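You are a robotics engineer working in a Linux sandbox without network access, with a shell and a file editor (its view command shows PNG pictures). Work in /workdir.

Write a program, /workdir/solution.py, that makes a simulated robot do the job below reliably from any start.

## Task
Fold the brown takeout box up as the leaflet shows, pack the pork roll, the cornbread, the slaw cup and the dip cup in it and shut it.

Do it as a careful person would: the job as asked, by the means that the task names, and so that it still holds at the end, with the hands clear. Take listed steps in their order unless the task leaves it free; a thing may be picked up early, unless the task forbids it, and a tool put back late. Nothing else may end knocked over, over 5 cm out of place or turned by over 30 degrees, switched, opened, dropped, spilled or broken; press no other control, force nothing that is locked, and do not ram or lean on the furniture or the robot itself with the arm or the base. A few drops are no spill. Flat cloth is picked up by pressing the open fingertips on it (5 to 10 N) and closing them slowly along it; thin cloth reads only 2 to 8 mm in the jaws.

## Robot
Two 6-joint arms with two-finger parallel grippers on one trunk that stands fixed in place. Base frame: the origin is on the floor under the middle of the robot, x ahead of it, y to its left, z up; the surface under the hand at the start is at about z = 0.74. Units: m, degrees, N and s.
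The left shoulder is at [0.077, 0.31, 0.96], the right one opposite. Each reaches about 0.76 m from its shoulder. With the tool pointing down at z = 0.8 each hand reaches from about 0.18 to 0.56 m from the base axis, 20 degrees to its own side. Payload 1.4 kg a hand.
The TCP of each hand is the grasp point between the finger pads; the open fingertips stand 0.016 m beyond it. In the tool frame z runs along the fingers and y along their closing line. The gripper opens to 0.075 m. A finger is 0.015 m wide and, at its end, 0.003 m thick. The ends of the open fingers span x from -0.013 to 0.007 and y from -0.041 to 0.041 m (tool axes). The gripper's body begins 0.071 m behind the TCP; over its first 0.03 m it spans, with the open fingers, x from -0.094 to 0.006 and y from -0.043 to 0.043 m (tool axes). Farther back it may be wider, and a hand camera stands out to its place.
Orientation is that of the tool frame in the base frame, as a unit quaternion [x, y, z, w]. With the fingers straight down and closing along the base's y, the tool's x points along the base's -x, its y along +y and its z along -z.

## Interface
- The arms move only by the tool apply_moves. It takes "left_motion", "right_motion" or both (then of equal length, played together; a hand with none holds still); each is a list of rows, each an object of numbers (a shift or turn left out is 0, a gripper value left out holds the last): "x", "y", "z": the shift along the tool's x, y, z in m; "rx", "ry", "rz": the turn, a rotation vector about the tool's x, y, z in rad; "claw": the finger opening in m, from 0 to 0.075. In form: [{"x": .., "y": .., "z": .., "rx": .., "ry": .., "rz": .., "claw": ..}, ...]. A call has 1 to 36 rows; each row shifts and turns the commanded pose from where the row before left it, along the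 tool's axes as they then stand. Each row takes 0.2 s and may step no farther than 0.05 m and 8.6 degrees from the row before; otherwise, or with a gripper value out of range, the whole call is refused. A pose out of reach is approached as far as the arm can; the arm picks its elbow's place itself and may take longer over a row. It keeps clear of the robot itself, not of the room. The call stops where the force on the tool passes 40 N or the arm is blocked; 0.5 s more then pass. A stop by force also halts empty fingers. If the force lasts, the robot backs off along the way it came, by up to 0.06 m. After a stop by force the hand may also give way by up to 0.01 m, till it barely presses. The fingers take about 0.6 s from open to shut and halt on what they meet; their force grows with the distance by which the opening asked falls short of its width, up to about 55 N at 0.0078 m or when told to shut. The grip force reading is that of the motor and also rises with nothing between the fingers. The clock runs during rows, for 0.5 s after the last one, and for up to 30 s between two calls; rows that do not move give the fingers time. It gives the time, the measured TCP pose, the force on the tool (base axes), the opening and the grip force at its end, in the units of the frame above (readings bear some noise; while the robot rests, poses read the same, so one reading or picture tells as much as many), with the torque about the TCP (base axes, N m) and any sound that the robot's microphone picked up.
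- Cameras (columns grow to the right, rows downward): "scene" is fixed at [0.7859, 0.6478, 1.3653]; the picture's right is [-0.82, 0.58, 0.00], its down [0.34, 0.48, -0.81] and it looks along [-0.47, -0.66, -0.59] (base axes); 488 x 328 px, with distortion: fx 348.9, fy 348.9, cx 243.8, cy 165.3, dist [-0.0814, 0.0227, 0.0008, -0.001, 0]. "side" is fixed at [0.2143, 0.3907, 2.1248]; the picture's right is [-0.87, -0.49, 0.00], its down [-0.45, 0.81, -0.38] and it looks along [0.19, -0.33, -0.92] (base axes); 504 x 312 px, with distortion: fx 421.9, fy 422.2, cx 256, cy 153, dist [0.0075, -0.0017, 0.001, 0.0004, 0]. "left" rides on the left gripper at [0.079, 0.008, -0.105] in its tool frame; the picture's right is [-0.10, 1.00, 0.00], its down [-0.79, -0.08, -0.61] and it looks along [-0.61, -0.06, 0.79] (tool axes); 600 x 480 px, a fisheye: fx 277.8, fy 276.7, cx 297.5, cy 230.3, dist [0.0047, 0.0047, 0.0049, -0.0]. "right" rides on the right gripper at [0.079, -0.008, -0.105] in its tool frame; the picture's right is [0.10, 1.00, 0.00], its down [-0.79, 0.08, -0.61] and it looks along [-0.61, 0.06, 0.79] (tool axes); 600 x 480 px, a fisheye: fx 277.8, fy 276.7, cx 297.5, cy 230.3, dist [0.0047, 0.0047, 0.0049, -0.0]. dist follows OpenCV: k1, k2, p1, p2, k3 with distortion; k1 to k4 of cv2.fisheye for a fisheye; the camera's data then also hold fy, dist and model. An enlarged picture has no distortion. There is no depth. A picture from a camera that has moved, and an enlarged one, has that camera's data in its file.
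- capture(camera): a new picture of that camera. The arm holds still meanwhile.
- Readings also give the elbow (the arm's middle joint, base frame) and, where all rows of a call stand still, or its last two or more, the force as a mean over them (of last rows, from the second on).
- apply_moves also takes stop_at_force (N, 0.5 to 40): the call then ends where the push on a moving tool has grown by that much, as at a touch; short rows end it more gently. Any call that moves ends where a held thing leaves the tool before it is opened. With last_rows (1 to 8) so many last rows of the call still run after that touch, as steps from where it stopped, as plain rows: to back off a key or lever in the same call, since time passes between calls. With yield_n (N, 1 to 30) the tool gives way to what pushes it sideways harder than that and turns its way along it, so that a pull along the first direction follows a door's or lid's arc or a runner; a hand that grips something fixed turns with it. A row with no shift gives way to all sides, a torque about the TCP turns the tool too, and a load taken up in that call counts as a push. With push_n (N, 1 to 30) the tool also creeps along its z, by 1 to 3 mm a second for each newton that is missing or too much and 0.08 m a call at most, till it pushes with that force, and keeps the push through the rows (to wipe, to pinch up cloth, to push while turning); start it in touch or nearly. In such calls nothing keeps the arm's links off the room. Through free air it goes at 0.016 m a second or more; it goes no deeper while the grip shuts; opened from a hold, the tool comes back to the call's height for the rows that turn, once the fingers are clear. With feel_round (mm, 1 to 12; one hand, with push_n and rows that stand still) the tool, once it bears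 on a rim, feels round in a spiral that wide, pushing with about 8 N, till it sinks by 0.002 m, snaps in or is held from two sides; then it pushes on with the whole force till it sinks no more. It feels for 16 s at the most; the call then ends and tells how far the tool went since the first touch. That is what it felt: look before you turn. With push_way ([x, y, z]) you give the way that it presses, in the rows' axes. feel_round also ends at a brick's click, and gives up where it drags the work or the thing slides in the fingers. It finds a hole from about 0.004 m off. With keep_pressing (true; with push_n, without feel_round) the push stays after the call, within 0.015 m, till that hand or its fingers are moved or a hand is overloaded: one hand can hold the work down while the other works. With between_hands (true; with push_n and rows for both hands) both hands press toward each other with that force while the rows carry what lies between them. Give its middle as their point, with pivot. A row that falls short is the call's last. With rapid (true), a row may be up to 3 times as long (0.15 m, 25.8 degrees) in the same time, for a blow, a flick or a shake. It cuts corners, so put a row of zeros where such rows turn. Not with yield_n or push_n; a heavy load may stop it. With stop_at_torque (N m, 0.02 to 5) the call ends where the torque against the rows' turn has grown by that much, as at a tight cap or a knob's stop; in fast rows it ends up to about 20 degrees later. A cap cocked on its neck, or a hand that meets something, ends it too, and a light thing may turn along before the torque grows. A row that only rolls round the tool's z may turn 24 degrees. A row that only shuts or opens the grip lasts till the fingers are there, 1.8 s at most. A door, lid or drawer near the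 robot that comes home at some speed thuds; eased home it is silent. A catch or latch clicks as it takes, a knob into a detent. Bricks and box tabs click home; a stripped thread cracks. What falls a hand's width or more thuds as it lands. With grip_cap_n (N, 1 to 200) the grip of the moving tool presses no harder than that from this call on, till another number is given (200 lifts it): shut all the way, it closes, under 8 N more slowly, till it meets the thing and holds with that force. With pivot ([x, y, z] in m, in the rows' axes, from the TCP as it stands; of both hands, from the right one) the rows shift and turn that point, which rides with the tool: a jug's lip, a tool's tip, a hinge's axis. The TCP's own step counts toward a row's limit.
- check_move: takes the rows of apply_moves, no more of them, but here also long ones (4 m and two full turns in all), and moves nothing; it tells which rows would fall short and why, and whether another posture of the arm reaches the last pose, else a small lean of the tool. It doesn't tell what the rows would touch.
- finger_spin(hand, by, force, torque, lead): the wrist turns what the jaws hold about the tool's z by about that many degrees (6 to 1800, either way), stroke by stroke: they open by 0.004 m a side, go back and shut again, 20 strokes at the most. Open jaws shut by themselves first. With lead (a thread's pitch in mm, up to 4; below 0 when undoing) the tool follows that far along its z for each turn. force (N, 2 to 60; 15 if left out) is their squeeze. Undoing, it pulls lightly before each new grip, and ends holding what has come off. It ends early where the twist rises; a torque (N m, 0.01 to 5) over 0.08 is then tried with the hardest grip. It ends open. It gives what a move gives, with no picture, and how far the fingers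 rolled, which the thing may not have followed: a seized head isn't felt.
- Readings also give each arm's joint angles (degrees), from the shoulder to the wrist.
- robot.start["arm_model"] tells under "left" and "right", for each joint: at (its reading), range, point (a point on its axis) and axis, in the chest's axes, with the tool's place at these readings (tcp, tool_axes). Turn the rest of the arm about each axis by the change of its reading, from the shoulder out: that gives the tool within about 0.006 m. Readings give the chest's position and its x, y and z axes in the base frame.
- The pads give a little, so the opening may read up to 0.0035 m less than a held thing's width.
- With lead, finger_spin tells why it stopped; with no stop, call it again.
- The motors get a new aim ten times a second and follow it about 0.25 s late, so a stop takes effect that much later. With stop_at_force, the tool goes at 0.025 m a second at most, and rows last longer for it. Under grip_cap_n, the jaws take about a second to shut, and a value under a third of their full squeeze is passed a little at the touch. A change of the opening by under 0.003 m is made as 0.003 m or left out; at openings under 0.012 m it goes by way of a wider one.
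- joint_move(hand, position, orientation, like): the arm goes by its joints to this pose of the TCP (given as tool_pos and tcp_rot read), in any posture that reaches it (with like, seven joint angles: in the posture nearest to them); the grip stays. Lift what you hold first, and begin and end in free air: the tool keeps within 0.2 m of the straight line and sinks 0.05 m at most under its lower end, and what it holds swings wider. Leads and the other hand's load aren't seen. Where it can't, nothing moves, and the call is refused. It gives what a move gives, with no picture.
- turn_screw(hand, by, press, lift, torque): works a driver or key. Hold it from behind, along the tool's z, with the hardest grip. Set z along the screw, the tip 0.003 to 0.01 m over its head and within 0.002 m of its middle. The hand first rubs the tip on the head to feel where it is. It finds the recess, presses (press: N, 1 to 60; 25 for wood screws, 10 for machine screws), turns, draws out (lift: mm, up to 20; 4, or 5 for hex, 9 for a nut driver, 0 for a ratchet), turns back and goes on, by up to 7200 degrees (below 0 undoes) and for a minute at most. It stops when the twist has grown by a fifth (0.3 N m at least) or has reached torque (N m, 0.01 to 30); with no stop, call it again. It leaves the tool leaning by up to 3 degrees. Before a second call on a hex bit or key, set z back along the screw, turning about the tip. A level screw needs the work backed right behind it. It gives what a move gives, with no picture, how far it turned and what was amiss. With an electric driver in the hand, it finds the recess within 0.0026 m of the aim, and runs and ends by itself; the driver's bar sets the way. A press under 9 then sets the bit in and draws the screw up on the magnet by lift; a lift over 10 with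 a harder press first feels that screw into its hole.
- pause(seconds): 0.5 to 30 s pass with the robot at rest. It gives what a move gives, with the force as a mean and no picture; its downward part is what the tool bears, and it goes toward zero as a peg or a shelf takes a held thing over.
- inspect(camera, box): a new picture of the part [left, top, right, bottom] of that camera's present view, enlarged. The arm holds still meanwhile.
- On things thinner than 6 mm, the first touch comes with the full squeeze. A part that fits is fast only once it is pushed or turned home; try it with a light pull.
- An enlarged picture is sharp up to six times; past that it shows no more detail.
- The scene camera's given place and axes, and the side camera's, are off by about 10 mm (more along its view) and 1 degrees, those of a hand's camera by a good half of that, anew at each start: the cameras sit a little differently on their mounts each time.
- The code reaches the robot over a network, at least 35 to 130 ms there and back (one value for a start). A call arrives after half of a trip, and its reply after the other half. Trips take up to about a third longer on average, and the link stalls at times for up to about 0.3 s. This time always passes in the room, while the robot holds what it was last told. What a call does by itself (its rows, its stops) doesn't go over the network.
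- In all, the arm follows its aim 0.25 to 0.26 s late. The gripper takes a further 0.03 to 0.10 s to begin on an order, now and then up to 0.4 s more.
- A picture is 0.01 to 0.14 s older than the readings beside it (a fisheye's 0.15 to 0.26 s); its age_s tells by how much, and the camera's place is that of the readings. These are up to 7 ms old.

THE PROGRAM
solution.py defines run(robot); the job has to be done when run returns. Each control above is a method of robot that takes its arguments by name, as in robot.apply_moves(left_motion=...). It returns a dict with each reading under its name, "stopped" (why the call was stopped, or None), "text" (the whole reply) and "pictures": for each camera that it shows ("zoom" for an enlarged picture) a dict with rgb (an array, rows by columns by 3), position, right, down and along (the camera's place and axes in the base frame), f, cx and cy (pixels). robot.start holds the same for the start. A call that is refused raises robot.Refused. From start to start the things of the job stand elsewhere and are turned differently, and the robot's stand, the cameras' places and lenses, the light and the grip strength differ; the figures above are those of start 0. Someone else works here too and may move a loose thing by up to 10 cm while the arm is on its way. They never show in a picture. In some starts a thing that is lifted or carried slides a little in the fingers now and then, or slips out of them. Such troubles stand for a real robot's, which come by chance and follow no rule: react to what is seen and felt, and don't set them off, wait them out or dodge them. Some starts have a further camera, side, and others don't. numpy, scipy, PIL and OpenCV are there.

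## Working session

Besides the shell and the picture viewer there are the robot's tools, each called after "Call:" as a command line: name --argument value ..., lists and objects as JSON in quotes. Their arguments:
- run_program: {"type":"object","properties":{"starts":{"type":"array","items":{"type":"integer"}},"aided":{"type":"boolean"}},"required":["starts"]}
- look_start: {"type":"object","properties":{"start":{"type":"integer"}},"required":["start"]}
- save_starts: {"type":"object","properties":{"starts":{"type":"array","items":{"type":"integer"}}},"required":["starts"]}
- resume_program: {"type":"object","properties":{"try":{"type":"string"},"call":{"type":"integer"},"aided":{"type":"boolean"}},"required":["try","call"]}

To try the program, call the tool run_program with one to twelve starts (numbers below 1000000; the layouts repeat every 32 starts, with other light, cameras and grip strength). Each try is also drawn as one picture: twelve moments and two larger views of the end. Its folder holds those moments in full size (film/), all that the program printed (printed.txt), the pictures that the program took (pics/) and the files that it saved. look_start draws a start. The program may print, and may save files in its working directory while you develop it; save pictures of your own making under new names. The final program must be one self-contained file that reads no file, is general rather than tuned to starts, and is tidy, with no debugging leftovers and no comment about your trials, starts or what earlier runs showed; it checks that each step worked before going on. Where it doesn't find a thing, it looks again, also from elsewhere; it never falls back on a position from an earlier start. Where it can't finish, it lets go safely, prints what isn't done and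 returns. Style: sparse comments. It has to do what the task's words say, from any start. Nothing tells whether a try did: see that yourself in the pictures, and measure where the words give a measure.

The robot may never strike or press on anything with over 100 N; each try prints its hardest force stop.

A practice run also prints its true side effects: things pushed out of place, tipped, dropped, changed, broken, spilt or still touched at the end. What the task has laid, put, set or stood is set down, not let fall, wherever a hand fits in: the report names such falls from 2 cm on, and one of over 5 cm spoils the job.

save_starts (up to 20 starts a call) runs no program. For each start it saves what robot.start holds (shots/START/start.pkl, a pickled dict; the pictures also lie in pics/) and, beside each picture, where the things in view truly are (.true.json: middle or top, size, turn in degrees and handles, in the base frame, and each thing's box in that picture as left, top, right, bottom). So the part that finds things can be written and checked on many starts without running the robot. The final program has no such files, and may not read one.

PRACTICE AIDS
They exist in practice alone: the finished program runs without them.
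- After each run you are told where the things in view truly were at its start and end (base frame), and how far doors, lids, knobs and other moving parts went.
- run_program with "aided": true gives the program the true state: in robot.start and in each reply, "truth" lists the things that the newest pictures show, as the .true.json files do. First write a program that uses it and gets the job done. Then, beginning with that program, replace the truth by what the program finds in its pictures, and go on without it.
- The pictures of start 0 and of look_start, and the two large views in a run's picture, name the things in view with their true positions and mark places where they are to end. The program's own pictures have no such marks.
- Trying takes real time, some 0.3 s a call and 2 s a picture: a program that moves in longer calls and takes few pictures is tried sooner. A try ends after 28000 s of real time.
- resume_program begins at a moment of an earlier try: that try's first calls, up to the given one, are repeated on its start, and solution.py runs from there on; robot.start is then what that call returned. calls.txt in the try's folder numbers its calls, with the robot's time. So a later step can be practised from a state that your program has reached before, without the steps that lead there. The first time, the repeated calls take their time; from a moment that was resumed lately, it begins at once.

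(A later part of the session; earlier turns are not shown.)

```bash
cd /workdir && sed -n 1,400p src/e_plan.py
```

```text
Option = namedtuple('Option', 'merit arm sweep R entry balls')
Pair = namedtuple('Pair', 'merit option spot grip')
Plan = namedtuple('Plan', 'merit arm how')
NO_PLAN = Plan(-np.inf, None, None)


def postures(name, tip, tilts=(0, 10, 20, 30, 40, 50), step=20):
    """Tool axes all round, as seen from the shoulder."""
    az = azimuth(tip - shoulder(name))
    grid = np.array([(a, t, r) for t in tilts for a in np.arange(-180, 180, 360 / max(1, round(t * 0.6))) for r in range(-180, 180, step)], float)
    return rz(az + grid[:, 0]) @ ry(-grid[:, 1]) @ rz(grid[:, 2] - grid[:, 0]) @ np.diag([-1.0, 1, -1])


def room(arm, q, box, things, touched=(), width=0.0):
    """Least distance from the arm to the table, the trunk, the things and the card that it isn't to touch."""
    C, r = arm.body(q, width)
    fingers, rest = (C[..., :FINGERS, :], r[:FINGERS]), (C[..., FINGERS:, :], r[FINGERS:])
    return np.min([slab_gap(*fingers, box.slabs(touched) + things), slab_gap(*rest, box.slabs() + things + TRUNK),
                   (C[..., 32:, 2] - r[32:]).min(-1) - TABLE - CARD], 0)


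def guarded(arm, q, width=0.0):
    """Room to the trunk as the robot's own guard reckons it from the asked angles."""
    return slab_gap(*coarse(*body(arm.name, q, width)), TRUNK) - 0.006


def cloud(arm, q, asked, width=0.0):
    """All the room that the arm takes at these joint angles, as one set of balls."""
    parts = [coarse(*arm.body(np.reshape(q, (-1, 6)), width)), coarse(*body(arm.name, np.reshape(asked, (-1, 6)), width))]
    centres = np.concatenate([part[0] for part in parts])
    return centres.reshape(-1, 3), np.tile(parts[0][1], len(centres))


def merit(lee, gap):
    return np.minimum(np.minimum(lee / 14, gap / 0.012), 1)


def rate(arm, moments, things):
    """Merit of each posture along moments of (tips, axes, force, box, panels that may be touched, opening)."""
    lee, share, angles = 99, 1, []
    for tips, Rs, force, *_ in moments:
        q, left = arm.solve(tips, Rs)
        asked = loaded(arm.name, q, force)
        if norm(force) > 8:
            borne = LAG / np.maximum(LAG, norm(fk(arm.name, asked)[0] - fk(arm.name, q)[0]))
            asked, share = q + (asked - q) * borne[:, None], np.minimum(share, borne)
        angles.append((q, asked))
        lee = np.minimum(lee, np.minimum(left, slack(asked) + 3))
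    gap = np.where(lee > 5, 1.0, -1.0)
    for (q, asked), (*_, box, touched, width) in zip(angles, moments):
        ok = gap > 0.002
        if ok.any():
            gap[ok] = np.min([gap[ok], room(arm, q[ok], box, things, touched, width), guarded(arm, asked[ok], width)], 0)
    return merit(lee, gap) + share - 1


def route(arm, q0, q1, box, things, other, width):
    """Joint angles along a free way from q0 to q1."""
    def margin(q):
        return np.min([room(arm, q, box, things, (), width) / 0.025, guarded(arm, q, width) / 0.015, slack(q) / 5,
                       ball_gap(*coarse(*body(arm.name, q, width)), *other) / 0.04, (arm.pose(q)[0][..., 2] - TABLE) / 0.03], 0)

    def along(corners, n):
        f = (np.arange(1, n + 1) / n)[:, None]
        legs = corners[..., :-1, None, :] * (1 - f) + corners[..., 1:, None, :] * f
        return legs.reshape(*corners.shape[:-2], -1, 6)

    def cost(corners):
        return np.abs(np.diff(corners, axis=-2) * [1.6, 1.6, 1.2, 1, 1, 1]).max(-1).sum(-1)

    need = min(1.0, 0.85 * margin(np.array([q0, q1])).min())
    best = -np.inf, None
    for spread in (0, 8, 16, 30):
        n = 120 if spread else 1
        shift = RANDOM.normal(size=(n, 1, 6)) * [0.7, 0.7, 0.7, 1.5, 1.5, 2] + [0, -0.8, 0, 0.8, 0, 0]
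        vias = q0 + (q1 - q0) * np.sort(RANDOM.uniform(size=(n, 2, 1)), 1) + spread * (shift + 0.4 * RANDOM.normal(size=(n, 2, 6)))
        ways = np.concatenate([np.tile(q0, (n, 1, 1)), vias, np.tile(q1, (n, 1, 1))], 1)
        ways = ways[np.argsort(cost(ways))]
        rough = margin(along(ways, 3)).min(-1)
        for i in np.argsort(-np.minimum(rough, need), kind='stable')[:8]:
            m = margin(along(ways[i], 14)).min()
            if m > best[0]:
                best = m, ways[i]
            if m >= need:
                return along(ways[i], 14)
    if best[0] < min(0.4, need - 0.2):
        raise Failed(f'no free way for the {arm.name} arm')
    return along(best[1], 14)


def thin(arm, way):
    """Poses along the way, one row apart."""
    tips, Rs = fk(arm.name, way)
    turn = np.degrees(np.arccos(np.clip((np.einsum('nij,nij->n', Rs[1:], Rs[:-1]) - 1) / 2, -1, 1)))
    done = np.r_[0, np.cumsum(np.maximum(norm(np.diff(tips, axis=0)) / 0.04, turn / 7.5) + 1e-9)]
    marks = np.linspace(0, done[-1], int(done[-1]) + 2)[1:]
    return list(zip(*arm.pose(np.stack([np.interp(marks, done, j) for j in way.T], 1))))


def finger_edges():
    depth = np.arange(0, 60, 2.0)
    half = np.interp(depth, (0, 28, 68), (2, 6.5, 23.5))
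    return np.array([(x, s * h, -d) for d, h in zip(depth, half) for x in (6, -7 - 0.93 * d) for s in (1, -1)]) / 1000


EDGES = finger_edges()


def standoff(slab, P, away, Rs, edges=EDGES):
    """How far from P the shut fingers must stand to just touch the slab."""
    middle, R, half = slab
    Q = np.moveaxis((P[..., None, :] - middle + edges @ np.swapaxes(Rs, -1, -2)) @ R, -1, 0)
    v = away @ R + 1e-9
    ends = [(-q / k - abs(h / k), -q / k + abs(h / k)) for q, k, h in zip(Q, v, half)]
    enter, leave = np.max([e[0] for e in ends], 0), np.min([e[1] for e in ends], 0)
    return np.where(leave > enter, leave, -0.03).max(-1)


class Touch:
    """One moment of a push on a panel's outer face, with a thrust toward its hinge."""

    def __init__(self, box, name, radius, along, force, thrust=0.0, width=0.0, lead=0.0):
        self.box, self.name, self.radius, self.along, self.width, self.thrust, self.lead = box, name, radius, along, width, thrust, lead
        self.rounds = 4 if thrust > 1 or name in TUCKS else 1
        O, M = box.hinge(name)
        self.P = O + M @ vec(radius, along, 0)
        self.away = unit(vec(*-M[:2, 2], max(-M[2, 2], 0)))
        self.force = M @ vec(-thrust, 0, force)
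        self.turn = expm(unit(np.cross(UP, self.away)) * np.radians(lead))

    def level(self, Rs):
        return self.P + UP * np.maximum(0, TABLE + 0.0015 + lowest(Rs) - self.P[2])[..., None]

    def tips(self, Rs):
        P = self.level(Rs)
        return P + self.away * standoff(self.box.slab(self.name), P, self.away, Rs)[..., None]

    def flaw(self, Rs, tips):
        """Loss of merit where the fingers bear too near the hinge or far above their tips."""
        further, P = self.box.bent({self.name: self.box.angles[self.name] + 12}), self.level(Rs)
        d = (tips - P) @ self.away
        if self.lead:
            high = d - standoff(self.box.slab(self.name), P, self.away, Rs, EDGES[:20])
            return 15 * high + 6 * np.abs(d) + 0.3 * ramp(high, 0, 0.002) * (self.name in EARS and self.box.angles[self.name] < 55)
        lever = (d - standoff(further.slab(self.name), P, self.away, Rs)) / np.radians(12)
        return 6 * np.abs(d) + (0 if self.thrust else np.maximum(0, 1 - lever / self.radius / 0.7))


class Sweep:
    """Shut fingers carry a panel through its touches."""

    def __init__(self, touches, touched=()):
        self.touches, self.touched = touches, touched or (touches[0].name,)

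    def postures(self, hand, middle):
        return postures(hand, middle, (0, 10, 20, 30, 40))

    def options(self, arm, things, count):
        """The best unlike postures, each with the place to come from and the balls that the arm sweeps."""
        first, middle = self.touches[0], self.touches[len(self.touches) // 2].P
        Rs = self.postures(arm.name, middle)
        Rs = Rs[arm.solve(middle, self.touches[len(self.touches) // 2].turn @ Rs)[1] > 3]
        if not len(Rs):
            return []
        axes = [t.turn @ Rs for t in self.touches]
        tips = [t.tips(R) for t, R in zip(self.touches, axes)]
        entry = tips[0] + first.away * 0.012 - axes[0][..., 2] * 0.045
        moments = [(entry, axes[0], ZERO, first.box, (), first.width), (tips[0] + first.away * 0.012, axes[0], ZERO, first.box, self.touched, first.width)]
        moments += [(tip, R, t.force, t.box, self.touched, t.width) for tip, R, t in zip(tips, axes, self.touches)]
        flaws = [t.flaw(R, tip) for tip, R, t in zip(tips, axes, self.touches)]
        score = rate(arm, moments, things) - np.max(flaws[1:], 0) - 0.1 * (1 + axes[0][:, 2, 2])
        out = []
        for i in np.argsort(-score):
            if score[i] < 0.2 or len(out) == count:
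                break
            if all(np.trace(Rs[i].T @ o.R) < 2.8 for o in out):
                picks = [moments[k] for k in (0, 2, len(moments) // 2, -3, -1)]
                qs = [arm.joints(m[0][i], m[1][i]) for m in picks]
                out.append(Option(score[i], arm, self, Rs[i], entry[i], cloud(arm, qs[1::2], [loaded(arm.name, q, m[2]) for q, m in zip(qs, picks)])))
        return out


def choices(arm, sweeps, things, count):
    return sorted((option for sweep in sweeps for option in sweep.options(arm, things, count)), key=lambda o: -o.merit)


class Straddle(Touch):
    """A touch by the inner one of the open fingers, with the other outside the front wall."""

    def outward(self, Rs):
        return Rs[..., 1] * np.sign(Rs[..., 1] @ -self.box.R[:, 1])[..., None] * self.width / 2

    def tips(self, Rs):
        return super().tips(Rs) + self.outward(Rs)

    def flaw(self, Rs, tips):
        return 0 * tips[:, 0]


class Saddle(Straddle):
    """The fingers astride the upright front wall, the inner tip that far inside it and below its top."""

    def __init__(self, box, along, inside, below, width, load):
        angle = np.degrees(np.arctan2(inside, -below))
        super().__init__(box.bent({'front': 90, 'top': min(angle, 90), 'inner': max(angle - 90, 0)}), 'inner', 0.03, along, 0, 0, width)
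        O, M = self.box.hinge('front')
        self.P, self.rounds = O + M @ vec(span('front') - below, along, inside), 4
        self.away = M @ vec(sind(min(angle, 80)), 0, -cosd(min(angle, 80))) if angle < 120 else UP
        self.force = -self.away * load

    def tips(self, Rs):
        return self.P + UP * lowest(Rs)[..., None] + self.outward(Rs)


class FrontSweep(Sweep):
    """Takes the inner wall through stages of (the three creases' angles, radius, force, thrust, opening, lead)."""

    def __init__(self, box, along, stages, more=()):
        touches = [Straddle(box.bent(dict(zip(CHAIN, state))), 'inner', radius, along, *rest) for state, radius, *rest in stages]
        super().__init__(touches + list(more), CHAIN + FRONT_EARS)

    def postures(self, hand, middle):
        yaw, roll, pitch = combos((-8, 0, 8, 172, 180, 188), (-8, 0, 8), np.arange(-40, 41, 8.0))
        return self.touches[0].box.R @ rx(roll) @ ry(pitch) @ rz(yaw) @ frame(-UP, vec(1, 0, 0))


def front_sweep(box, along):
    """Carries the front wall up by the inner wall's edge."""
    now = vec(*(box.angles[name] for name in CHAIN))
    states = [now] + [(front, top, now[2] + more) for front, top, more in ((6, 8, 6), (16, 15, 14), (32, 16, 16), (50, 15, 14), (70, 14, 12), (88, 13, 10)) if front > now[0] + 4]
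    overlap = span('inner') * sind(np.clip(sum(now), 14, 25))
    return FrontSweep(box, along, [(state, span('inner') - overlap / sind(np.clip(sum(state), 14, 55)), 1.5 * (k > 0), 0.8, 0, 35) for k, state in enumerate(states)])


def rollover(box, along):
    """One finger stands the front wall up and carries the inner wall over it, while the other comes down outside."""
    front, top, inner = (box.angles[name] for name in CHAIN)
    stages = [((front + (90 - front) * share, top + 2 * k, inner + k), 0.015, k + 0.5 * (k > 0), 0, width, lead * (top + inner < 60))
              for k, (share, width, lead) in enumerate(((0, 0, 30), (0.3, 0, 25), (0.65, 0.03, 15), (1, 0.05, 5)))]
    stops = (18, -13, 45, 9), (21, -7, 42, 10), (23, 0, 38, 11), (27, 8, 38, 11), (30, 21, 37, 9), (28, 33, 34, 6)
    stops = [stop for stop in stops[:-1] if np.degrees(np.arctan2(stop[0], -stop[1])) > top + inner + 8] + [stops[-1]]
    return FrontSweep(box, along, stages, [Saddle(box, along, inside / 1000, below / 1000, width / 1000, load) for inside, below, width, load in stops])


class Grip:
    """One moment at which the fingers hold a panel by its faces and turn with it."""

    def __init__(self, box, name, spot, start, swivel):
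        O, M = box.hinge(name)
        turn = M @ start.hinge(name)[1].T
        self.box, self.name, self.force, self.width = box, name, ZERO, 0.03 if box is start else 0.012
        self.P, self.away, self.turn = O + M @ spot, M[:, 0], expm(-swivel * (logm(turn) @ M[:, 2]) * M[:, 2]) @ turn

    def tips(self, Rs):
        return self.P + 0 * Rs[..., 0]

    def flaw(self, Rs, tips):
        return 0 * tips[:, 0]


class Haul(Sweep):
    def __init__(self, boxes, name, spot, touched, swivel):
        super().__init__([Grip(box, name, spot, boxes[0], swivel) for box in boxes], touched)
        self.spot = spot

    def postures(self, hand, middle):
        pitch, flip = combos(np.arange(-63, 64, 7.0), (1, -1))
        first = self.touches[0]
        return first.box.hinge(first.name)[1] @ rz(pitch) @ frame(vec(-1, 0, 0), np.multiply.outer(flip, vec(0, 1, 0)))


def pin_options(arm, spots, boxes, things, load, pull):
    """Poses in which shut fingers can hold the card down: merit, tips, axes and balls."""
    Rs = [postures(arm.name, spot, step=30) for spot in spots]
    tips = np.concatenate([spot + UP * lowest(R)[:, None] for spot, R in zip(spots, Rs)])
    Rs = np.concatenate(Rs)
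    force = pull - UP * load
    score = rate(arm, [(tips - Rs[..., 2] * 0.04, Rs, ZERO, boxes[0], (), 0)] + [(tips, Rs, force, b, (), 0) for b in boxes], things)
    tips, Rs, score = tips[score > 0.3], Rs[score > 0.3], score[score > 0.3]
    q = arm.joints(tips, Rs)
    asked = loaded(arm.name, q, force)
    lag = norm(fk(arm.name, asked)[0] - fk(arm.name, q)[0])
    score = score - 2 * lag - 20 * np.maximum(0, lag - 0.08)
    keep = np.argsort(-score)[:900]
    centres, radii = coarse(*body(arm.name, np.stack([q, asked], 1)[keep]))
    return score[keep], tips[keep], Rs[keep], centres, radii


def crowding(gap):
    return np.minimum(0, gap / 0.045 - 1) * 1.2


def plan_pair(arms, sweeps, spots, load, things):
    """Plans, the best first, for one hand to sweep while the other holds the card down."""
    plans, best = [], -1
    touches = sweeps[0].touches
    boxes = [touches[k].box for k in (0, len(touches) // 2, -1)]
    pull = capped(-max((t.force * [1, 1, 0] for t in touches), key=norm), 0.45 * load)
    for arm in arms:
        options = [o for o in choices(arm, sweeps, things, 12)[:16] if o.merit > best] if best < 0.7 and spots else []
        if not options:
            continue
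        held, tips, Rs, centres, radii = pin_options(arm.other, spots, boxes, things, load, pull)
        for option in options if len(held) else []:
            twist = np.max([np.abs(np.cross(t.P - tips, t.force)[:, 2]) for t in option.sweep.touches], 0)
            total = np.minimum(held, option.merit) + 0.2 * (held + option.merit - 2) - 0.6 * twist
            if total.max() < best - 0.1:
                continue
            bound = total + crowding(ball_gap(*bulk(centres[:, 1], radii), *bulk(*option.balls)))
            order, top = np.argsort(-bound), None
            for part in np.split(order[:240], range(20, min(240, len(order)), 20)):
                if top and bound[part[0]] < max(top.merit + 0.02, best - 0.1):
                    break
                both = total[part] + crowding(ball_gap(centres[part], radii, *option.balls).min(-1))
                k = np.argmax(both)
                if not top or both[k] > top.merit:
                    top = Pair(both[k], option, tips[part[k]], Rs[part[k]])
            plans.append(top)
            best = max(best, top.merit)
    return sorted(plans, key=lambda p: -p.merit)


NIP = 22


class Bite:
    """One finger stands inside the crease while the other takes the panel from outside and rolls it up about the first."""

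    def __init__(self, box, name, along, pitch, flip, top):
        O, self.M = box.bent({name: 0}).hinge(name)
        self.box, self.name, self.top, self.length = box, name, top, span(name)
        self.behind = min(0.018, WIDE - 0.008 - self.length)
        self.foot = O + self.M @ vec(-self.behind, 0, CARD / 2) + np.multiply.outer(along, self.M[:, 1])
        self.stance = rx(pitch) @ frame(-UP, np.multiply.outer(flip, vec(0, 1, 0)))
        self.corner = np.where(pitch * flip < 0, 0.005, -0.006) * np.minimum(1, np.abs(pitch) / 5)

    def point(self, roll, width, lift=0.0, down=0.0, inward=0.0, share=0.0, twist=0.0, **more):
        R = self.M @ ry(-roll) @ self.stance
        across = self.M @ ry(-roll) @ vec(width / 2 + 0.001, 0, 0)
        corner = R[..., 0] * self.corner[..., None]
        force = self.M @ vec(-inward, 0, -down)
        torque = np.cross(corner + across * (2 * share - 1), force) - self.M[:, 1] * twist
        return Point(self.foot + UP * lift + across - corner, R, force, torque, **more)

    def slip(self, arm, roll):
        """How far the inner finger stands from its place."""
        return (arm.pos - self.point(roll, arm.width).tip) * [1, 1, 0]

    def moments(self):
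        box, name, angle = self.box, self.name, self.box.angles[self.name]
        poses = [(-2, WIDE, 0.02 + self.length * sind(angle), 0), (-2, WIDE, 0, 12), (0, 0.055, 0, 12),
                 (self.top / 3, 0.065, 0, NIP, NIP * 0.3), (self.top, WIDE, 0, 8), (self.top, 0.055, 0, NIP * 0.8, NIP * 0.2)]
        return [(*self.point(*pose)[:3], box, [name] + [n for n in PANELS if PANELS[n][0] == name], pose[1]) for pose in poses]


def plan_bite(arms, box, name, things):
    along, pitch, flip = combos(vec(-1, 0, 1) * (0.04 if name in WALLS else 0.02), np.arange(-40, 41, 8.0), (1, -1))
    best = NO_PLAN
    for arm in arms:
        for top in (40, 34, 28):
            score = rate(arm, Bite(box, name, along, pitch, flip, top).moments(), things) - np.abs(pitch) / 150 - np.abs(along) + top / 50 - 0.8
            i = np.argmax(score)
            if score[i] > best.merit:
                best = Plan(score[i], arm, Bite(box, name, along[i], pitch[i], flip[i], top))
    return best


def between(box, goal, share):
    return Box(*(box.c + (goal.c - box.c) * share)[:2], box.yaw + wrap(goal.yaw - box.yaw) * share, box.angles)


DRAG = 7


def plan_drag(arms, box, goal, table, things):
    """The hand, and the spot and axes in the box's frame, with which the open fingers can drag the card to the goal."""
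    yaw, pitch = combos(np.arange(0, 360, 15.0), np.arange(-40, 41, 10.0))
    stances = rz(yaw) @ ry(pitch) @ frame(-UP, vec(1, 0, 0))
    spots = [vec(0, y, CARD) for y in (0, 0.05, 0.12, 0.2) if min(table.inside(b.w(0, y, 0)) for b in (box, goal)) > 0.05]
    best = NO_PLAN
    for arm in arms:
        for spot in spots:
            force = (unit(goal.c - box.c) * 0.55 - UP) * DRAG
            moments = []
            for share, lift, f in ((0, 0.05, ZERO), (0, 0, force), (0.5, 0, force), (1, 0, force), (1, 0.05, ZERO)):
                b = between(box, goal, share)
                moments.append((b.w(spot) + UP * (lift + lowest(b.R @ stances))[:, None], b.R @ stances, f, b, (), WIDE))
            score = rate(arm, moments, things) - np.abs(pitch) / 200 - norm(spot[:2] - vec(0, 0.05))
            i = np.argmax(score)
            if score[i] > best.merit:
                best = Plan(score[i], arm, (spot, stances[i]))
    return best


def handles(box):
    """The walls by which the box can be held."""
    return ['front'] if box.angles['front'] > 80 else [wall for wall in WALLS if box.angles[wall] > 65]
```

```bash
cd /workdir && sed -n 400,740p src/e_plan.py
```

```text
def plan_haul(arms, boxes, walls, things):
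    """How a hand can take the box through these states by one of the walls."""
    hauls = [Haul(boxes, wall, vec(0.028, along, CARD * (wall == 'front')), CHAIN + FRONT_EARS if wall == 'front' else (wall,), 0)
             for wall in walls for along in (0, 0.025, -0.025)]
    plans = [Plan(o.merit - abs(o.sweep.spot[1]) * 6, arm, o) for arm in arms for o in choices(arm, hauls, things, 1)]
    return max(plans, key=lambda p: p.merit, default=NO_PLAN)


def wall_sweep(box, name, along, press=16):
    start, length = box.angles[name], span(name)
    angles = np.linspace(start, 136, max(4, int((136 - start) / 14)))
    touches = [Touch(box.bent({name: a}), name, length - np.interp(a, (15, 25, 45, 100, 125), (0.05, 0.032, 0.019, 0.015, 0.01)), along,
                     np.interp(a - start, (0, 15, 100), (0.5, 1.2, 2.5)), np.interp(a, (30, 65), (3, 0))) for a in angles]
    return Sweep(touches + [Touch(box.bent({name: 146}), name, length - 0.01, along, press)])


def tuck_sweep(box, name, along, top):
    start, length = box.angles[name], span(name)
    angles = np.r_[np.arange(start, 55, 12), np.linspace(max(65, start), top, int((top - 35) / 17))]
    return Sweep([Touch(box.bent({name: a}), name, length - np.interp(a, (15, 25, 45, 100), (0.042, 0.03, 0.017, 0.013)), along,
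                        np.interp(a - start, (0, 15, 100), (0.5, 1.2, 3.5)), np.interp(a, (30, 65), (4.5, 0))) for a in angles])


def lid_touch(box, back, lid, along):
    total = back + lid
    radius = span('lid') - 0.025 / sind(np.clip(total, 20, 65)) - np.interp(lid, (20, 66), (0, 0.035))
    return Touch(box.bent({'back': back, 'lid': lid}), 'lid', radius, along, 1, np.interp(total, (100, 130), (0, -0.5)), lead=np.interp(total, (60, 110), (25, 0.1)))


def lid_sweep(box, along):
    now = box.angles['back'], box.angles['lid']
    states = [now] + [(a, max(now[1], a / 10)) for a in [*np.arange(now[0] + 12, 84, 13), 89]] + [(90, a) for a in (25, 40, 55) if a > now[1] + 4] + [(90, 67)]
    return Sweep([lid_touch(box, *state, along) for state in states], ('lid', 'flap'))


class Cage:
    """One of the open fingers on the lid, that far behind its front edge, and the other before the flap."""

    def __init__(self, box, along, behind, slant, width, push=0.0, press=0.0):
        O, M = box.bent({'flap': 0}).hinge('flap')
        self.box, self.name, self.width, self.thrust = box, 'flap', width, 0
        self.P = O + M @ vec(sind(slant) * width / 2 - behind, along, cosd(slant) * width / 2 - CARD / 2)
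        self.away, self.force, self.inward = -M[:, 2], M @ vec(-push, 0, press), -M[:, 0]
        self.turn = M @ ry(slant - 90)

    def tips(self, Rs):
        return self.P - self.turn[:, 2] * jut(Rs, self.turn[:, 2])[..., None]

    def flaw(self, Rs, tips):
        return 0 * tips[:, 0]


class Tuck(Sweep):
    def __init__(self, box, along):
        rest, width = box.angles['flap'], 0.054

        def cage(back, lid, flap, spare, push, press=0.0):
            slant = np.degrees(np.arccos((0.029 * sind(flap) + CARD / 2) / width))
            behind = width * sind(slant) - 0.029 * cosd(flap) - CARD / 2 - spare
            return Cage(box.bent({'back': back, 'lid': lid + 90 - back, 'flap': flap}), along, behind, slant, width, push, press)

        touches = [cage(90, 67, rest, 0.005, 0), cage(86, 67, rest, 0.001, 0, 0.3)]
        touches += [cage(86, 67, rest + (108 - rest) * f, 0, 4 * f) for f in (0.35, 0.7, 1)] + [cage(86, lid, 108, 0, 4, 0.5) for lid in (72, 78)]
        touches += [Cage(box.bent({'back': 88, 'lid': lid + 2, 'flap': 93}), along, 0.045, lid + 5, WIDE, 0, press) for lid, press in ((79, 1), (84, 3), (91, 7))]
        super().__init__(touches, ('flap', 'lid') + CHAIN)

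    def postures(self, hand, middle):
        pitch, flip = combos(np.arange(-40, 41, 8.0), (1, -1))
        return rx(pitch) @ frame(UP, np.multiply.outer(flip, vec(0, 1, 0)))


class Stop(Touch):
    """Shut fingers pressed on the table against the foot of the back wall."""

    def __init__(self, box, along, force):
        super().__init__(box.bent({'back': 86, 'lid': 71}), 'back', 0.003, along, 0)
        self.force = force

    def flaw(self, Rs, tips):
        return 6 * np.abs((tips - self.P) @ self.away)


def plan_shut(arms, box, things):
    """One hand carries the lid over and then stands behind the box while the other tucks the flap in."""
    def clearest(options, clouds, tuck):
        scores = [option.merit + crowding(ball_gap(*balls, *tuck.balls)) for option, balls in zip(options, clouds)]
        return max(scores), options[np.argmax(scores)]

    best, forces = NO_PLAN, (ZERO, -UP * 8, -UP * 8 - box.R[:, 1] * 3)
    backing = [Sweep([Stop(box, along, force) for force in forces], ('back',) + BACK_EARS) for along in (-0.03, 0, 0.03)]
    for arm in arms:
        presses = choices(arm, [lid_sweep(box, along) for along in (-0.05, 0, 0.05)], things, 8) if best.merit < 0.7 else []
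        tucks = choices(arm.other, [Tuck(box, along) for along in (-0.04, 0, 0.04)], things, 6) if presses else []
        stops = choices(arm, backing, things, 6) if tucks else []
        ends = [arm.joints(o.sweep.touches[-1].tips(o.R), o.R) for o in presses]
        ends = [cloud(arm, q, q) for q in ends]
        for tuck in tucks if stops else []:
            (pressing, press), (stopping, stop) = clearest(presses, ends, tuck), clearest(stops, [o.balls for o in stops], tuck)
            total = min(tuck.merit, pressing, stopping) + 0.1 * (tuck.merit + pressing + stopping - 3)
            if total > best.merit:
                best = Plan(total, arm, (press, tuck, stop))
    return best


def ear_sweep(box, name, lead):
    """The push is low on the ear and slides upward, so that it doesn't tip the wall in and jam the ear on the floor."""
    side, wall = np.sign(box.hinge(name)[1][2, 1]), PANELS[name][0]
    angles = np.linspace(box.angles[name] - 6, 161, 10)
    return Sweep([Touch(box.bent({name: a, wall: max(box.angles[wall], 89 * (k > 1))}), name, 0.046, side * np.interp(a, (10, 70), (-0.017, -0.009)),
                        np.interp(k, (0, 2, 9), (0, 0.5, 0.9)), lead=lead) for k, a in enumerate(angles)])


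def pair_job(box, name):
    """The sweeps that would fold this panel, the spots at which the card can be held down meanwhile, and the force for that."""
    def spots(xs, ys):
        return list(box.w(np.c_[(*combos(xs, ys, CARD),)]))

    if name in WALLS:
        return [wall_sweep(box, name, a) for a in (-0.03, 0, 0.03)], spots((-0.04, 0.04), (-0.17, -0.13, -0.06, 0, 0.13, 0.2)), 10
    if name in EARS:
        return [ear_sweep(box, name, lead) for lead in (12, 1)], spots((-0.05, 0.05), (-0.18, -0.12, -0.05, 0.05, 0.12, 0.2)), 8
    if name in CHAIN:
        return [(rollover if name == 'top' else front_sweep)(box, a) for a in (-0.02, 0, 0.02)], spots((-0.05, 0, 0.05), (0, 0.03, 0.06)), 10
    if name == 'back':
        boxes = [box] + [box.bent({'back': a, 'lid': a / 10}) for a in (10, 20, 32, 45, 58) if a > box.angles['back'] + 3]
        hauls = [Haul(boxes, wing, vec(0.028, side * a, 0), (wing,), 0.8) for wing, side in (('near wing', 1), ('far wing', -1)) for a in (-0.03, -0.01)]
        return hauls, spots((-0.05, -0.025, 0.025, 0.05), (0.01,)) + spots((-0.078, 0.078), (0.025,)), 10
    top, ys = (108, (0.17, 0.2, 0.23)) if name == 'flap' else (165, (0.17, 0.2, 0.23, 0.27))
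    return [tuck_sweep(box, name, a, top) for a in (-0.02, 0, 0.02)], spots((-0.04, 0, 0.04), ys), 12


LOW, HIGH = 0.02, 0.075


def stations(food, goal, turn):
    """The food at short steps along its way."""
    shares = np.linspace(0, 1, 3 + int(norm(goal.c - food.c) / 0.025))
    return [Food(food.name, *(food.c + (goal.c - food.c) * share)[:2], food.yaw + turn * share) for share in shares]


def heights(arm, stops, tip, R, box, things):
    """How high the food is carried at each stop: low wherever that is free."""
    q = arm.joints(np.array([at.w(tip) for at in stops]) + UP * LOW, np.array([at.R for at in stops]) @ R)
    free = slab_gap(np.array([at.balls()[0] for at in stops]) + UP * LOW, stops[0].balls()[1], box.slabs() + things) > 0.012
    free = np.r_[True, free & (room(arm, q, box, things, (), stops[0].loose) > 0.008), True]
    return np.where(free[:-2] & free[1:-1] & free[2:], LOW, HIGH)


def plan_carry(arms, food, goals, box, things):
    """The hand that best takes the food to one of the goals, with its grip in the food's frame, that goal and the turn on the way."""
    tips, Rs, flaws = food.grips()

    def merits(arm, at, kinds, width):
        P, Q = at.w(tips[:, kinds]).reshape(-1, 3), (at.R @ Rs[:, kinds]).reshape(-1, 3, 3)
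        score = rate(arm, [(P + UP * z, Q, ZERO, box, (), width) for z in (0, 0.025, 0.05)], things).reshape(len(tips), -1)
        return np.where(score > 0.3, score, -np.inf)

    best = NO_PLAN
    for arm in arms:
        take = merits(arm, food, slice(None), food.wide)
        kinds = [k for k in np.argsort(flaws - take.max(0))[:30] if take[:, k].max() - flaws[k] > best.merit]
        for rank, goal in enumerate(goals if kinds else []):
            turns = goal.yaw - food.yaw + food.turns() - food.turns()[:, None]
            swing = azimuth(goal.c - shoulder(arm.name)) - azimuth(food.c - shoulder(arm.name))
            both = np.minimum(take[:, None, kinds], merits(arm, goal, kinds, food.loose)) - flaws[kinds] - np.abs(wrap(turns - swing))[..., None] / 900 - rank / 40
            for i, j, k in zip(*np.unravel_index(np.argsort(-both, None)[:12], both.shape)):
                if both[i, j, k] <= best.merit:
                    break
                tip, R, turn = tips[i, kinds[k]], Rs[i, kinds[k]], swing + wrap(turns[i, j] - swing)
                stops = stations(food, goal, turn)
                P = np.array([at.w(tip) for at in stops]) + np.outer(heights(arm, stops, tip, R, box, things), UP)
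                if rate(arm, [(P, np.array([at.R for at in stops]) @ R, ZERO, box, (), food.loose)], things).min() > 0.3:
                    best = Plan(both[i, j, k], arm, (tip, R, goal, turn))
    return best


def in_view(arm, q, lens, P):
    """Which of the points the hand's camera sees past the hand."""
    eye, axes = arm.camera(q)
    uv = project(lens, (P - eye[:, None]) @ axes) - [lens['cx'], lens['cy']]
    return (norm(uv) < lens['f']) & (uv[..., 1] > 15 - lens['cy']) & (uv[..., 1] < np.maximum(10, np.abs(uv[..., 0]) - 110))


def plan_rest(arm, lens, target, box, things, eyes, other):
    """Where the arm can wait with its camera on the target, out of the fixed cameras' views and of the other arm's way."""
    x, y, z, roll = combos(np.arange(0.2, 0.56, 0.07), np.arange(-0.04, 0.6, 0.07) * SIDE[arm.name], (0.89, 0.95, 1.01, 1.07), np.arange(0, 360, 30))
    tips = np.c_[x, y, z]
    q, lee = arm.solve(tips, frame(target - tips, vec(1, 0.01, 0)) @ rz(roll) @ ry(8))
    q, tips, lee = q[lee > 6], tips[lee > 6], lee[lee > 6]
    P = np.r_[box.rim()[::12], target + hor(np.arange(0, 360, 30)) * 0.1]
    P = P[norm(P - target) < 0.2]
    centres, radii = bulk(*arm.body(q, WIDE, screen))
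    score = merit(lee, np.minimum(room(arm, q, box, things, (), WIDE), guarded(arm, q, WIDE)) / 4) * 2 + 2 * crowding(ball_gap(centres, radii, *other) / 2.2)
    for eye in eyes:
        offsets = centres - np.float32(eye)
        score -= 1.5 * (offsets @ np.float32(unit(P - eye).T) > np.sqrt(norm(offsets) ** 2 - radii ** 2)[..., None]).any(1).mean(1)
    score += in_view(arm, q, lens, P).mean(1) - 1.5 * np.abs(norm(tips - target) - 0.25) - np.abs(q - arm.q).max(1) / 400
    return q[np.argmax(score - 4 * np.maximum(0, 0.16 - SIDE[arm.name] * (tips - target)[:, 1]))]


def plan_views(arm, lens, box, things, count):
    """Unlike postures from which the hand's camera sees much of the blank's outline; from the first ones, card lies behind the fingertips."""
    qs = []
    for spot in box.w([(0, y, 0) for y in (-0.12, -0.04, 0.04, 0.12, 0.2)]):
        Rs = postures(arm.name, spot, (0, 15, 30, 45))
        for back in (0.13, 0.18, 0.24):
            q, lee = arm.solve(spot - Rs @ vec(RANDOM.uniform(-0.6, 0), 0, 1) * back, Rs)
            qs.append(q[lee > 10])
    q = np.concatenate(qs)
    q = q[in_view(arm, q, lens, box.contour(box.c + 100 * UP)[0][::4]).mean(1) > 0.45]
    q = q[(room(arm, q, box, things, (), WIDE) > 0.03) & (guarded(arm, q, WIDE) > 0.03)]
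    if len(q) < count:
        raise Failed(f'the {arm.name} hand can\'t look at the blank')
    (tip, R), eye = arm.pose(q), arm.camera(q)[0]
    rays = tip - eye + R[..., 1] * vec(-0.06, 0.06)[:, None, None]
    hits = np.abs(box.b(eye + rays * ((TABLE - eye[:, 2]) / rays[..., 2])[..., None]) - [0, 0.08, 0])
    backed = ((hits[..., 0] < np.where(hits[..., 1] < 0.2, 0.13, 0.08)) & (hits[..., 1] < 0.24)).sum(0)
    scaled, picks = q / [20, 20, 30, 40, 35, 60], []
    unlike = norm(scaled - scaled.mean(0))
    for k in range(count):
        picks.append(np.argmax(unlike + 10 * backed * (k < 3)))
        unlike = np.min([norm(scaled - scaled[i]) for i in picks], 0)
    tour = [arm.q]
    while picks:
        tour.append(q[picks.pop(np.argmin(np.abs(q[picks] - tour[-1]).max(1)))])
    return tour[1:]


# For each step: the oval of places that suit its hinge, the angle that a nip must give first, the angle that is enough, and where it comes to rest.
Step = namedtuple('Step', 'middle radii nip enough rest')
STEPS = {
    'near': Step((0.34, -0.05), (0.1, 0.22), 15, 82, 85),
    'far': Step((0.45, -0.08), (0.15, 0.22), 15, 82, 85),
    'far front ear': Step((0.43, 0.03), (0.1, 0.25), 0, 78, 88),
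    'near front ear': Step((0.36, 0.05), (0.14, 0.22), 0, 78, 88),
    'far back ear': Step((0.43, -0.14), (0.14, 0.22), 0, 78, 88),
    'near back ear': Step((0.36, -0.1), (0.085, 0.27), 0, 78, 88),
    'inner': Step((0.42, 0.07), (0.11, 0.22), 13, 40, 53),
    'top': Step((0.42, 0.05), (0.11, 0.22), 0, 0, 81),
    'pack': Step((0.4, 0.02), (0.1, 0.15), 0, 0, 0),
    'far wing': Step((0.4, -0.14), (0.13, 0.17), 13, 90, 95),
    'near wing': Step((0.32, -0.08), (0.08, 0.17), 13, 90, 95),
    'flap': Step((0.36, -0.18), (0.11, 0.19), 13, 58, 66),
    'back': Step((0.35, -0.1), (0.11, 0.22), 0, 14, 18),
    'shut': Step((0.41, 0.07), (0.1, 0.17), 0, 0, 0),
}
HINGE = {'inner': 'front', 'top': 'front', 'pack': 'front', 'shut': 'back'}
LOCKED = {'front': 90, 'top': 81, 'inner': 98} | dict.fromkeys(FRONT_EARS, 90)


def outcome(step, box):
    """The angles that the step should leave; a wall's ears are bent back a little as it is creased."""
    if step in WALLS:
        return {step: STEPS[step].rest} | {ear: -13 for ear in EARS if step in lineage(ear)}
    if step in CHAIN:
        return LOCKED if step == 'top' else {'front': STEPS[step].rest, 'inner': 20}
    return {step: STEPS[step].rest} if step in PANELS else {}


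def flat(box, step):
    """Whether the step's panel lies too low for a finger to get under it."""
    return STEPS[step].nip > 0 and sum(box.angles[name] for name in (CHAIN if step == 'inner' else [step])) < STEPS[step].nip


def claim(step, box):
    """The slabs that the box, and the fingers that work on it, take up on the table."""
    if step not in PANELS or not STEPS[step].nip:
        return box.shape()
    O, M = box.bent({step: 0}).hinge(step)
    return box.shape() + [(O + M[:, 0] * span(step), M, vec(0.035, 0.04, 0.02))]


def site(step, box, poses, leaflet, table, foods):
    """For each pose of the box: how far it is from suiting the step, the room left to what can't be moved, and the room to each food."""
    origin, turns, places = box.moved((0, 0, 0)), np.float32(rz(-poses[:, 2])), np.float32(poses * [1, 1, 0])[:, None]
    rule, fixed = STEPS[step], leaflet.slabs()

    def placed(P):
        return np.float32(np.reshape(P, (-1, 3))) @ turns + places

    O, M = origin.bent({step: 0}).hinge(step) if step in PANELS else (origin.c, None)
    rim = origin.rim()[::4]
    moving = CARRIES[OWNER[::4], NAMES.index(HINGE.get(step, step))]
    raised = np.r_[rim[moving], rim[rim[:, 2] > TABLE + 0.04]] * [1, 1, 0] + UP * 0.82
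    gaps = [slab_gap(placed(rim), 0.015, fixed), slab_gap(placed(O), 0.11 if rule.nip else 0.06, fixed), slab_gap(placed(raised), 0.01, TRUNK[:1]),
            table.inside(placed(origin.w(PANELS['base'][3]))).min(-1) + (0.02 if step == 'shut' else -0.005)]
    gaps.append(norm(placed(rim)[..., :2]).min(-1) - 0.09)
    if rule.nip:
        gaps.append(table.inside(placed(O + M[:, 0] * 0.071))[:, 0])
    rooms = [slab_gap((np.float32(food.balls()[0]) - places) @ turns.transpose(0, 2, 1), food.balls()[1], claim(step, origin)) for food in foods]
    far = np.hypot(norm((placed(O)[:, 0, :2] - rule.middle) / rule.radii), (step == 'shut') * wrap(poses[:, 2] - 175) / 40)
    if rule.nip:
        far = np.maximum(far, np.min([norm((placed(O)[:, 0] - shoulder(name))[:, :2]) for name in SIDE], 0) * 4 - 0.85)
    return far, np.min(gaps, 0), np.reshape(rooms, (-1, len(poses)))


MOVE, ROOMY = 0.6, 0.022


def itinerary(steps, box, leaflet, table, foods):
    """Poses for the box, and for each step the box as it then stands and the cost of doing that step and the later ones from each pose."""
    yaws = np.r_[box.yaw, table.yaw + np.arange(-24, max(25, wrap(181 - table.yaw)), 8)]
    poses = np.r_[[box.pose], np.c_[(*combos(np.arange(0.25, 0.58, 0.02), np.arange(-0.33, 0.26, 0.02), yaws),)]]
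    poses = poses[np.r_[True, site('pack', box, poses[1:], leaflet, table, [])[1] > -0.12]]
    boxes = [box]
    for step in steps[:-1]:
        boxes.append(boxes[-1].bent(outcome(step, boxes[-1])))
    costs, later = [], 0
    for k in reversed(range(len(steps))):
        far, gap, rooms = site(steps[k], boxes[k], poses, leaflet, table, foods if 'pack' in steps[k:] else [])
        cost = later + far ** 2 * 0.5 + 10 * np.maximum(0, far - 0.9) + 200 * np.maximum(0, 0.008 - gap) + 0.5 * ramp(-rooms, -0.035, -ROOMY).sum(0)
        costs.insert(0, cost + np.abs(wrap(poses[:, 2] - table.yaw)) / 300 + 50 * (poses[:, 2] != box.yaw) * (not handles(boxes[k])))
        later = np.minimum(costs[0], costs[0].min() + MOVE)
    return poses, boxes, costs


def shelves(food, claimed, things, table):
    """Free places for the food within easy reach, the nearest first."""
    x, y, yaw = combos(np.arange(0.2, 0.72, 0.015), np.arange(-0.45, 0.6, 0.015), food.yaw + vec(0, 45, 90, 135) if food.long else food.yaw)
    places = np.c_[x, y, TABLE + 0 * x]
    centres, radii = food.balls()
    centres = np.float32(food.b(centres) @ rz(-yaw) + places[:, None])
    gap = np.min([table.inside(centres).min(-1) - 0.035, slab_gap(centres, radii, claimed) - ROOMY - 0.005, slab_gap(centres, radii, things) - 0.025,
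                  slab_gap(centres, radii, TRUNK) - 0.06], 0)
    reach = np.min([norm((places - shoulder(name))[:, :2]) for name in SIDE], 0)
    cost = norm(places - food.c) + 3 * np.maximum(0, reach - 0.52) + 8 * np.maximum(0, 0.02 - gap) + np.abs(yaw - food.yaw) / 3000
    found = []
    for i in np.argsort(cost):
        if gap[i] > 0 and len(found) < 6 and all(norm(places[i] - other.c) > 0.05 for other in found):
            found.append(Food(food.name, x[i], y[i], yaw[i]))
    return found
```

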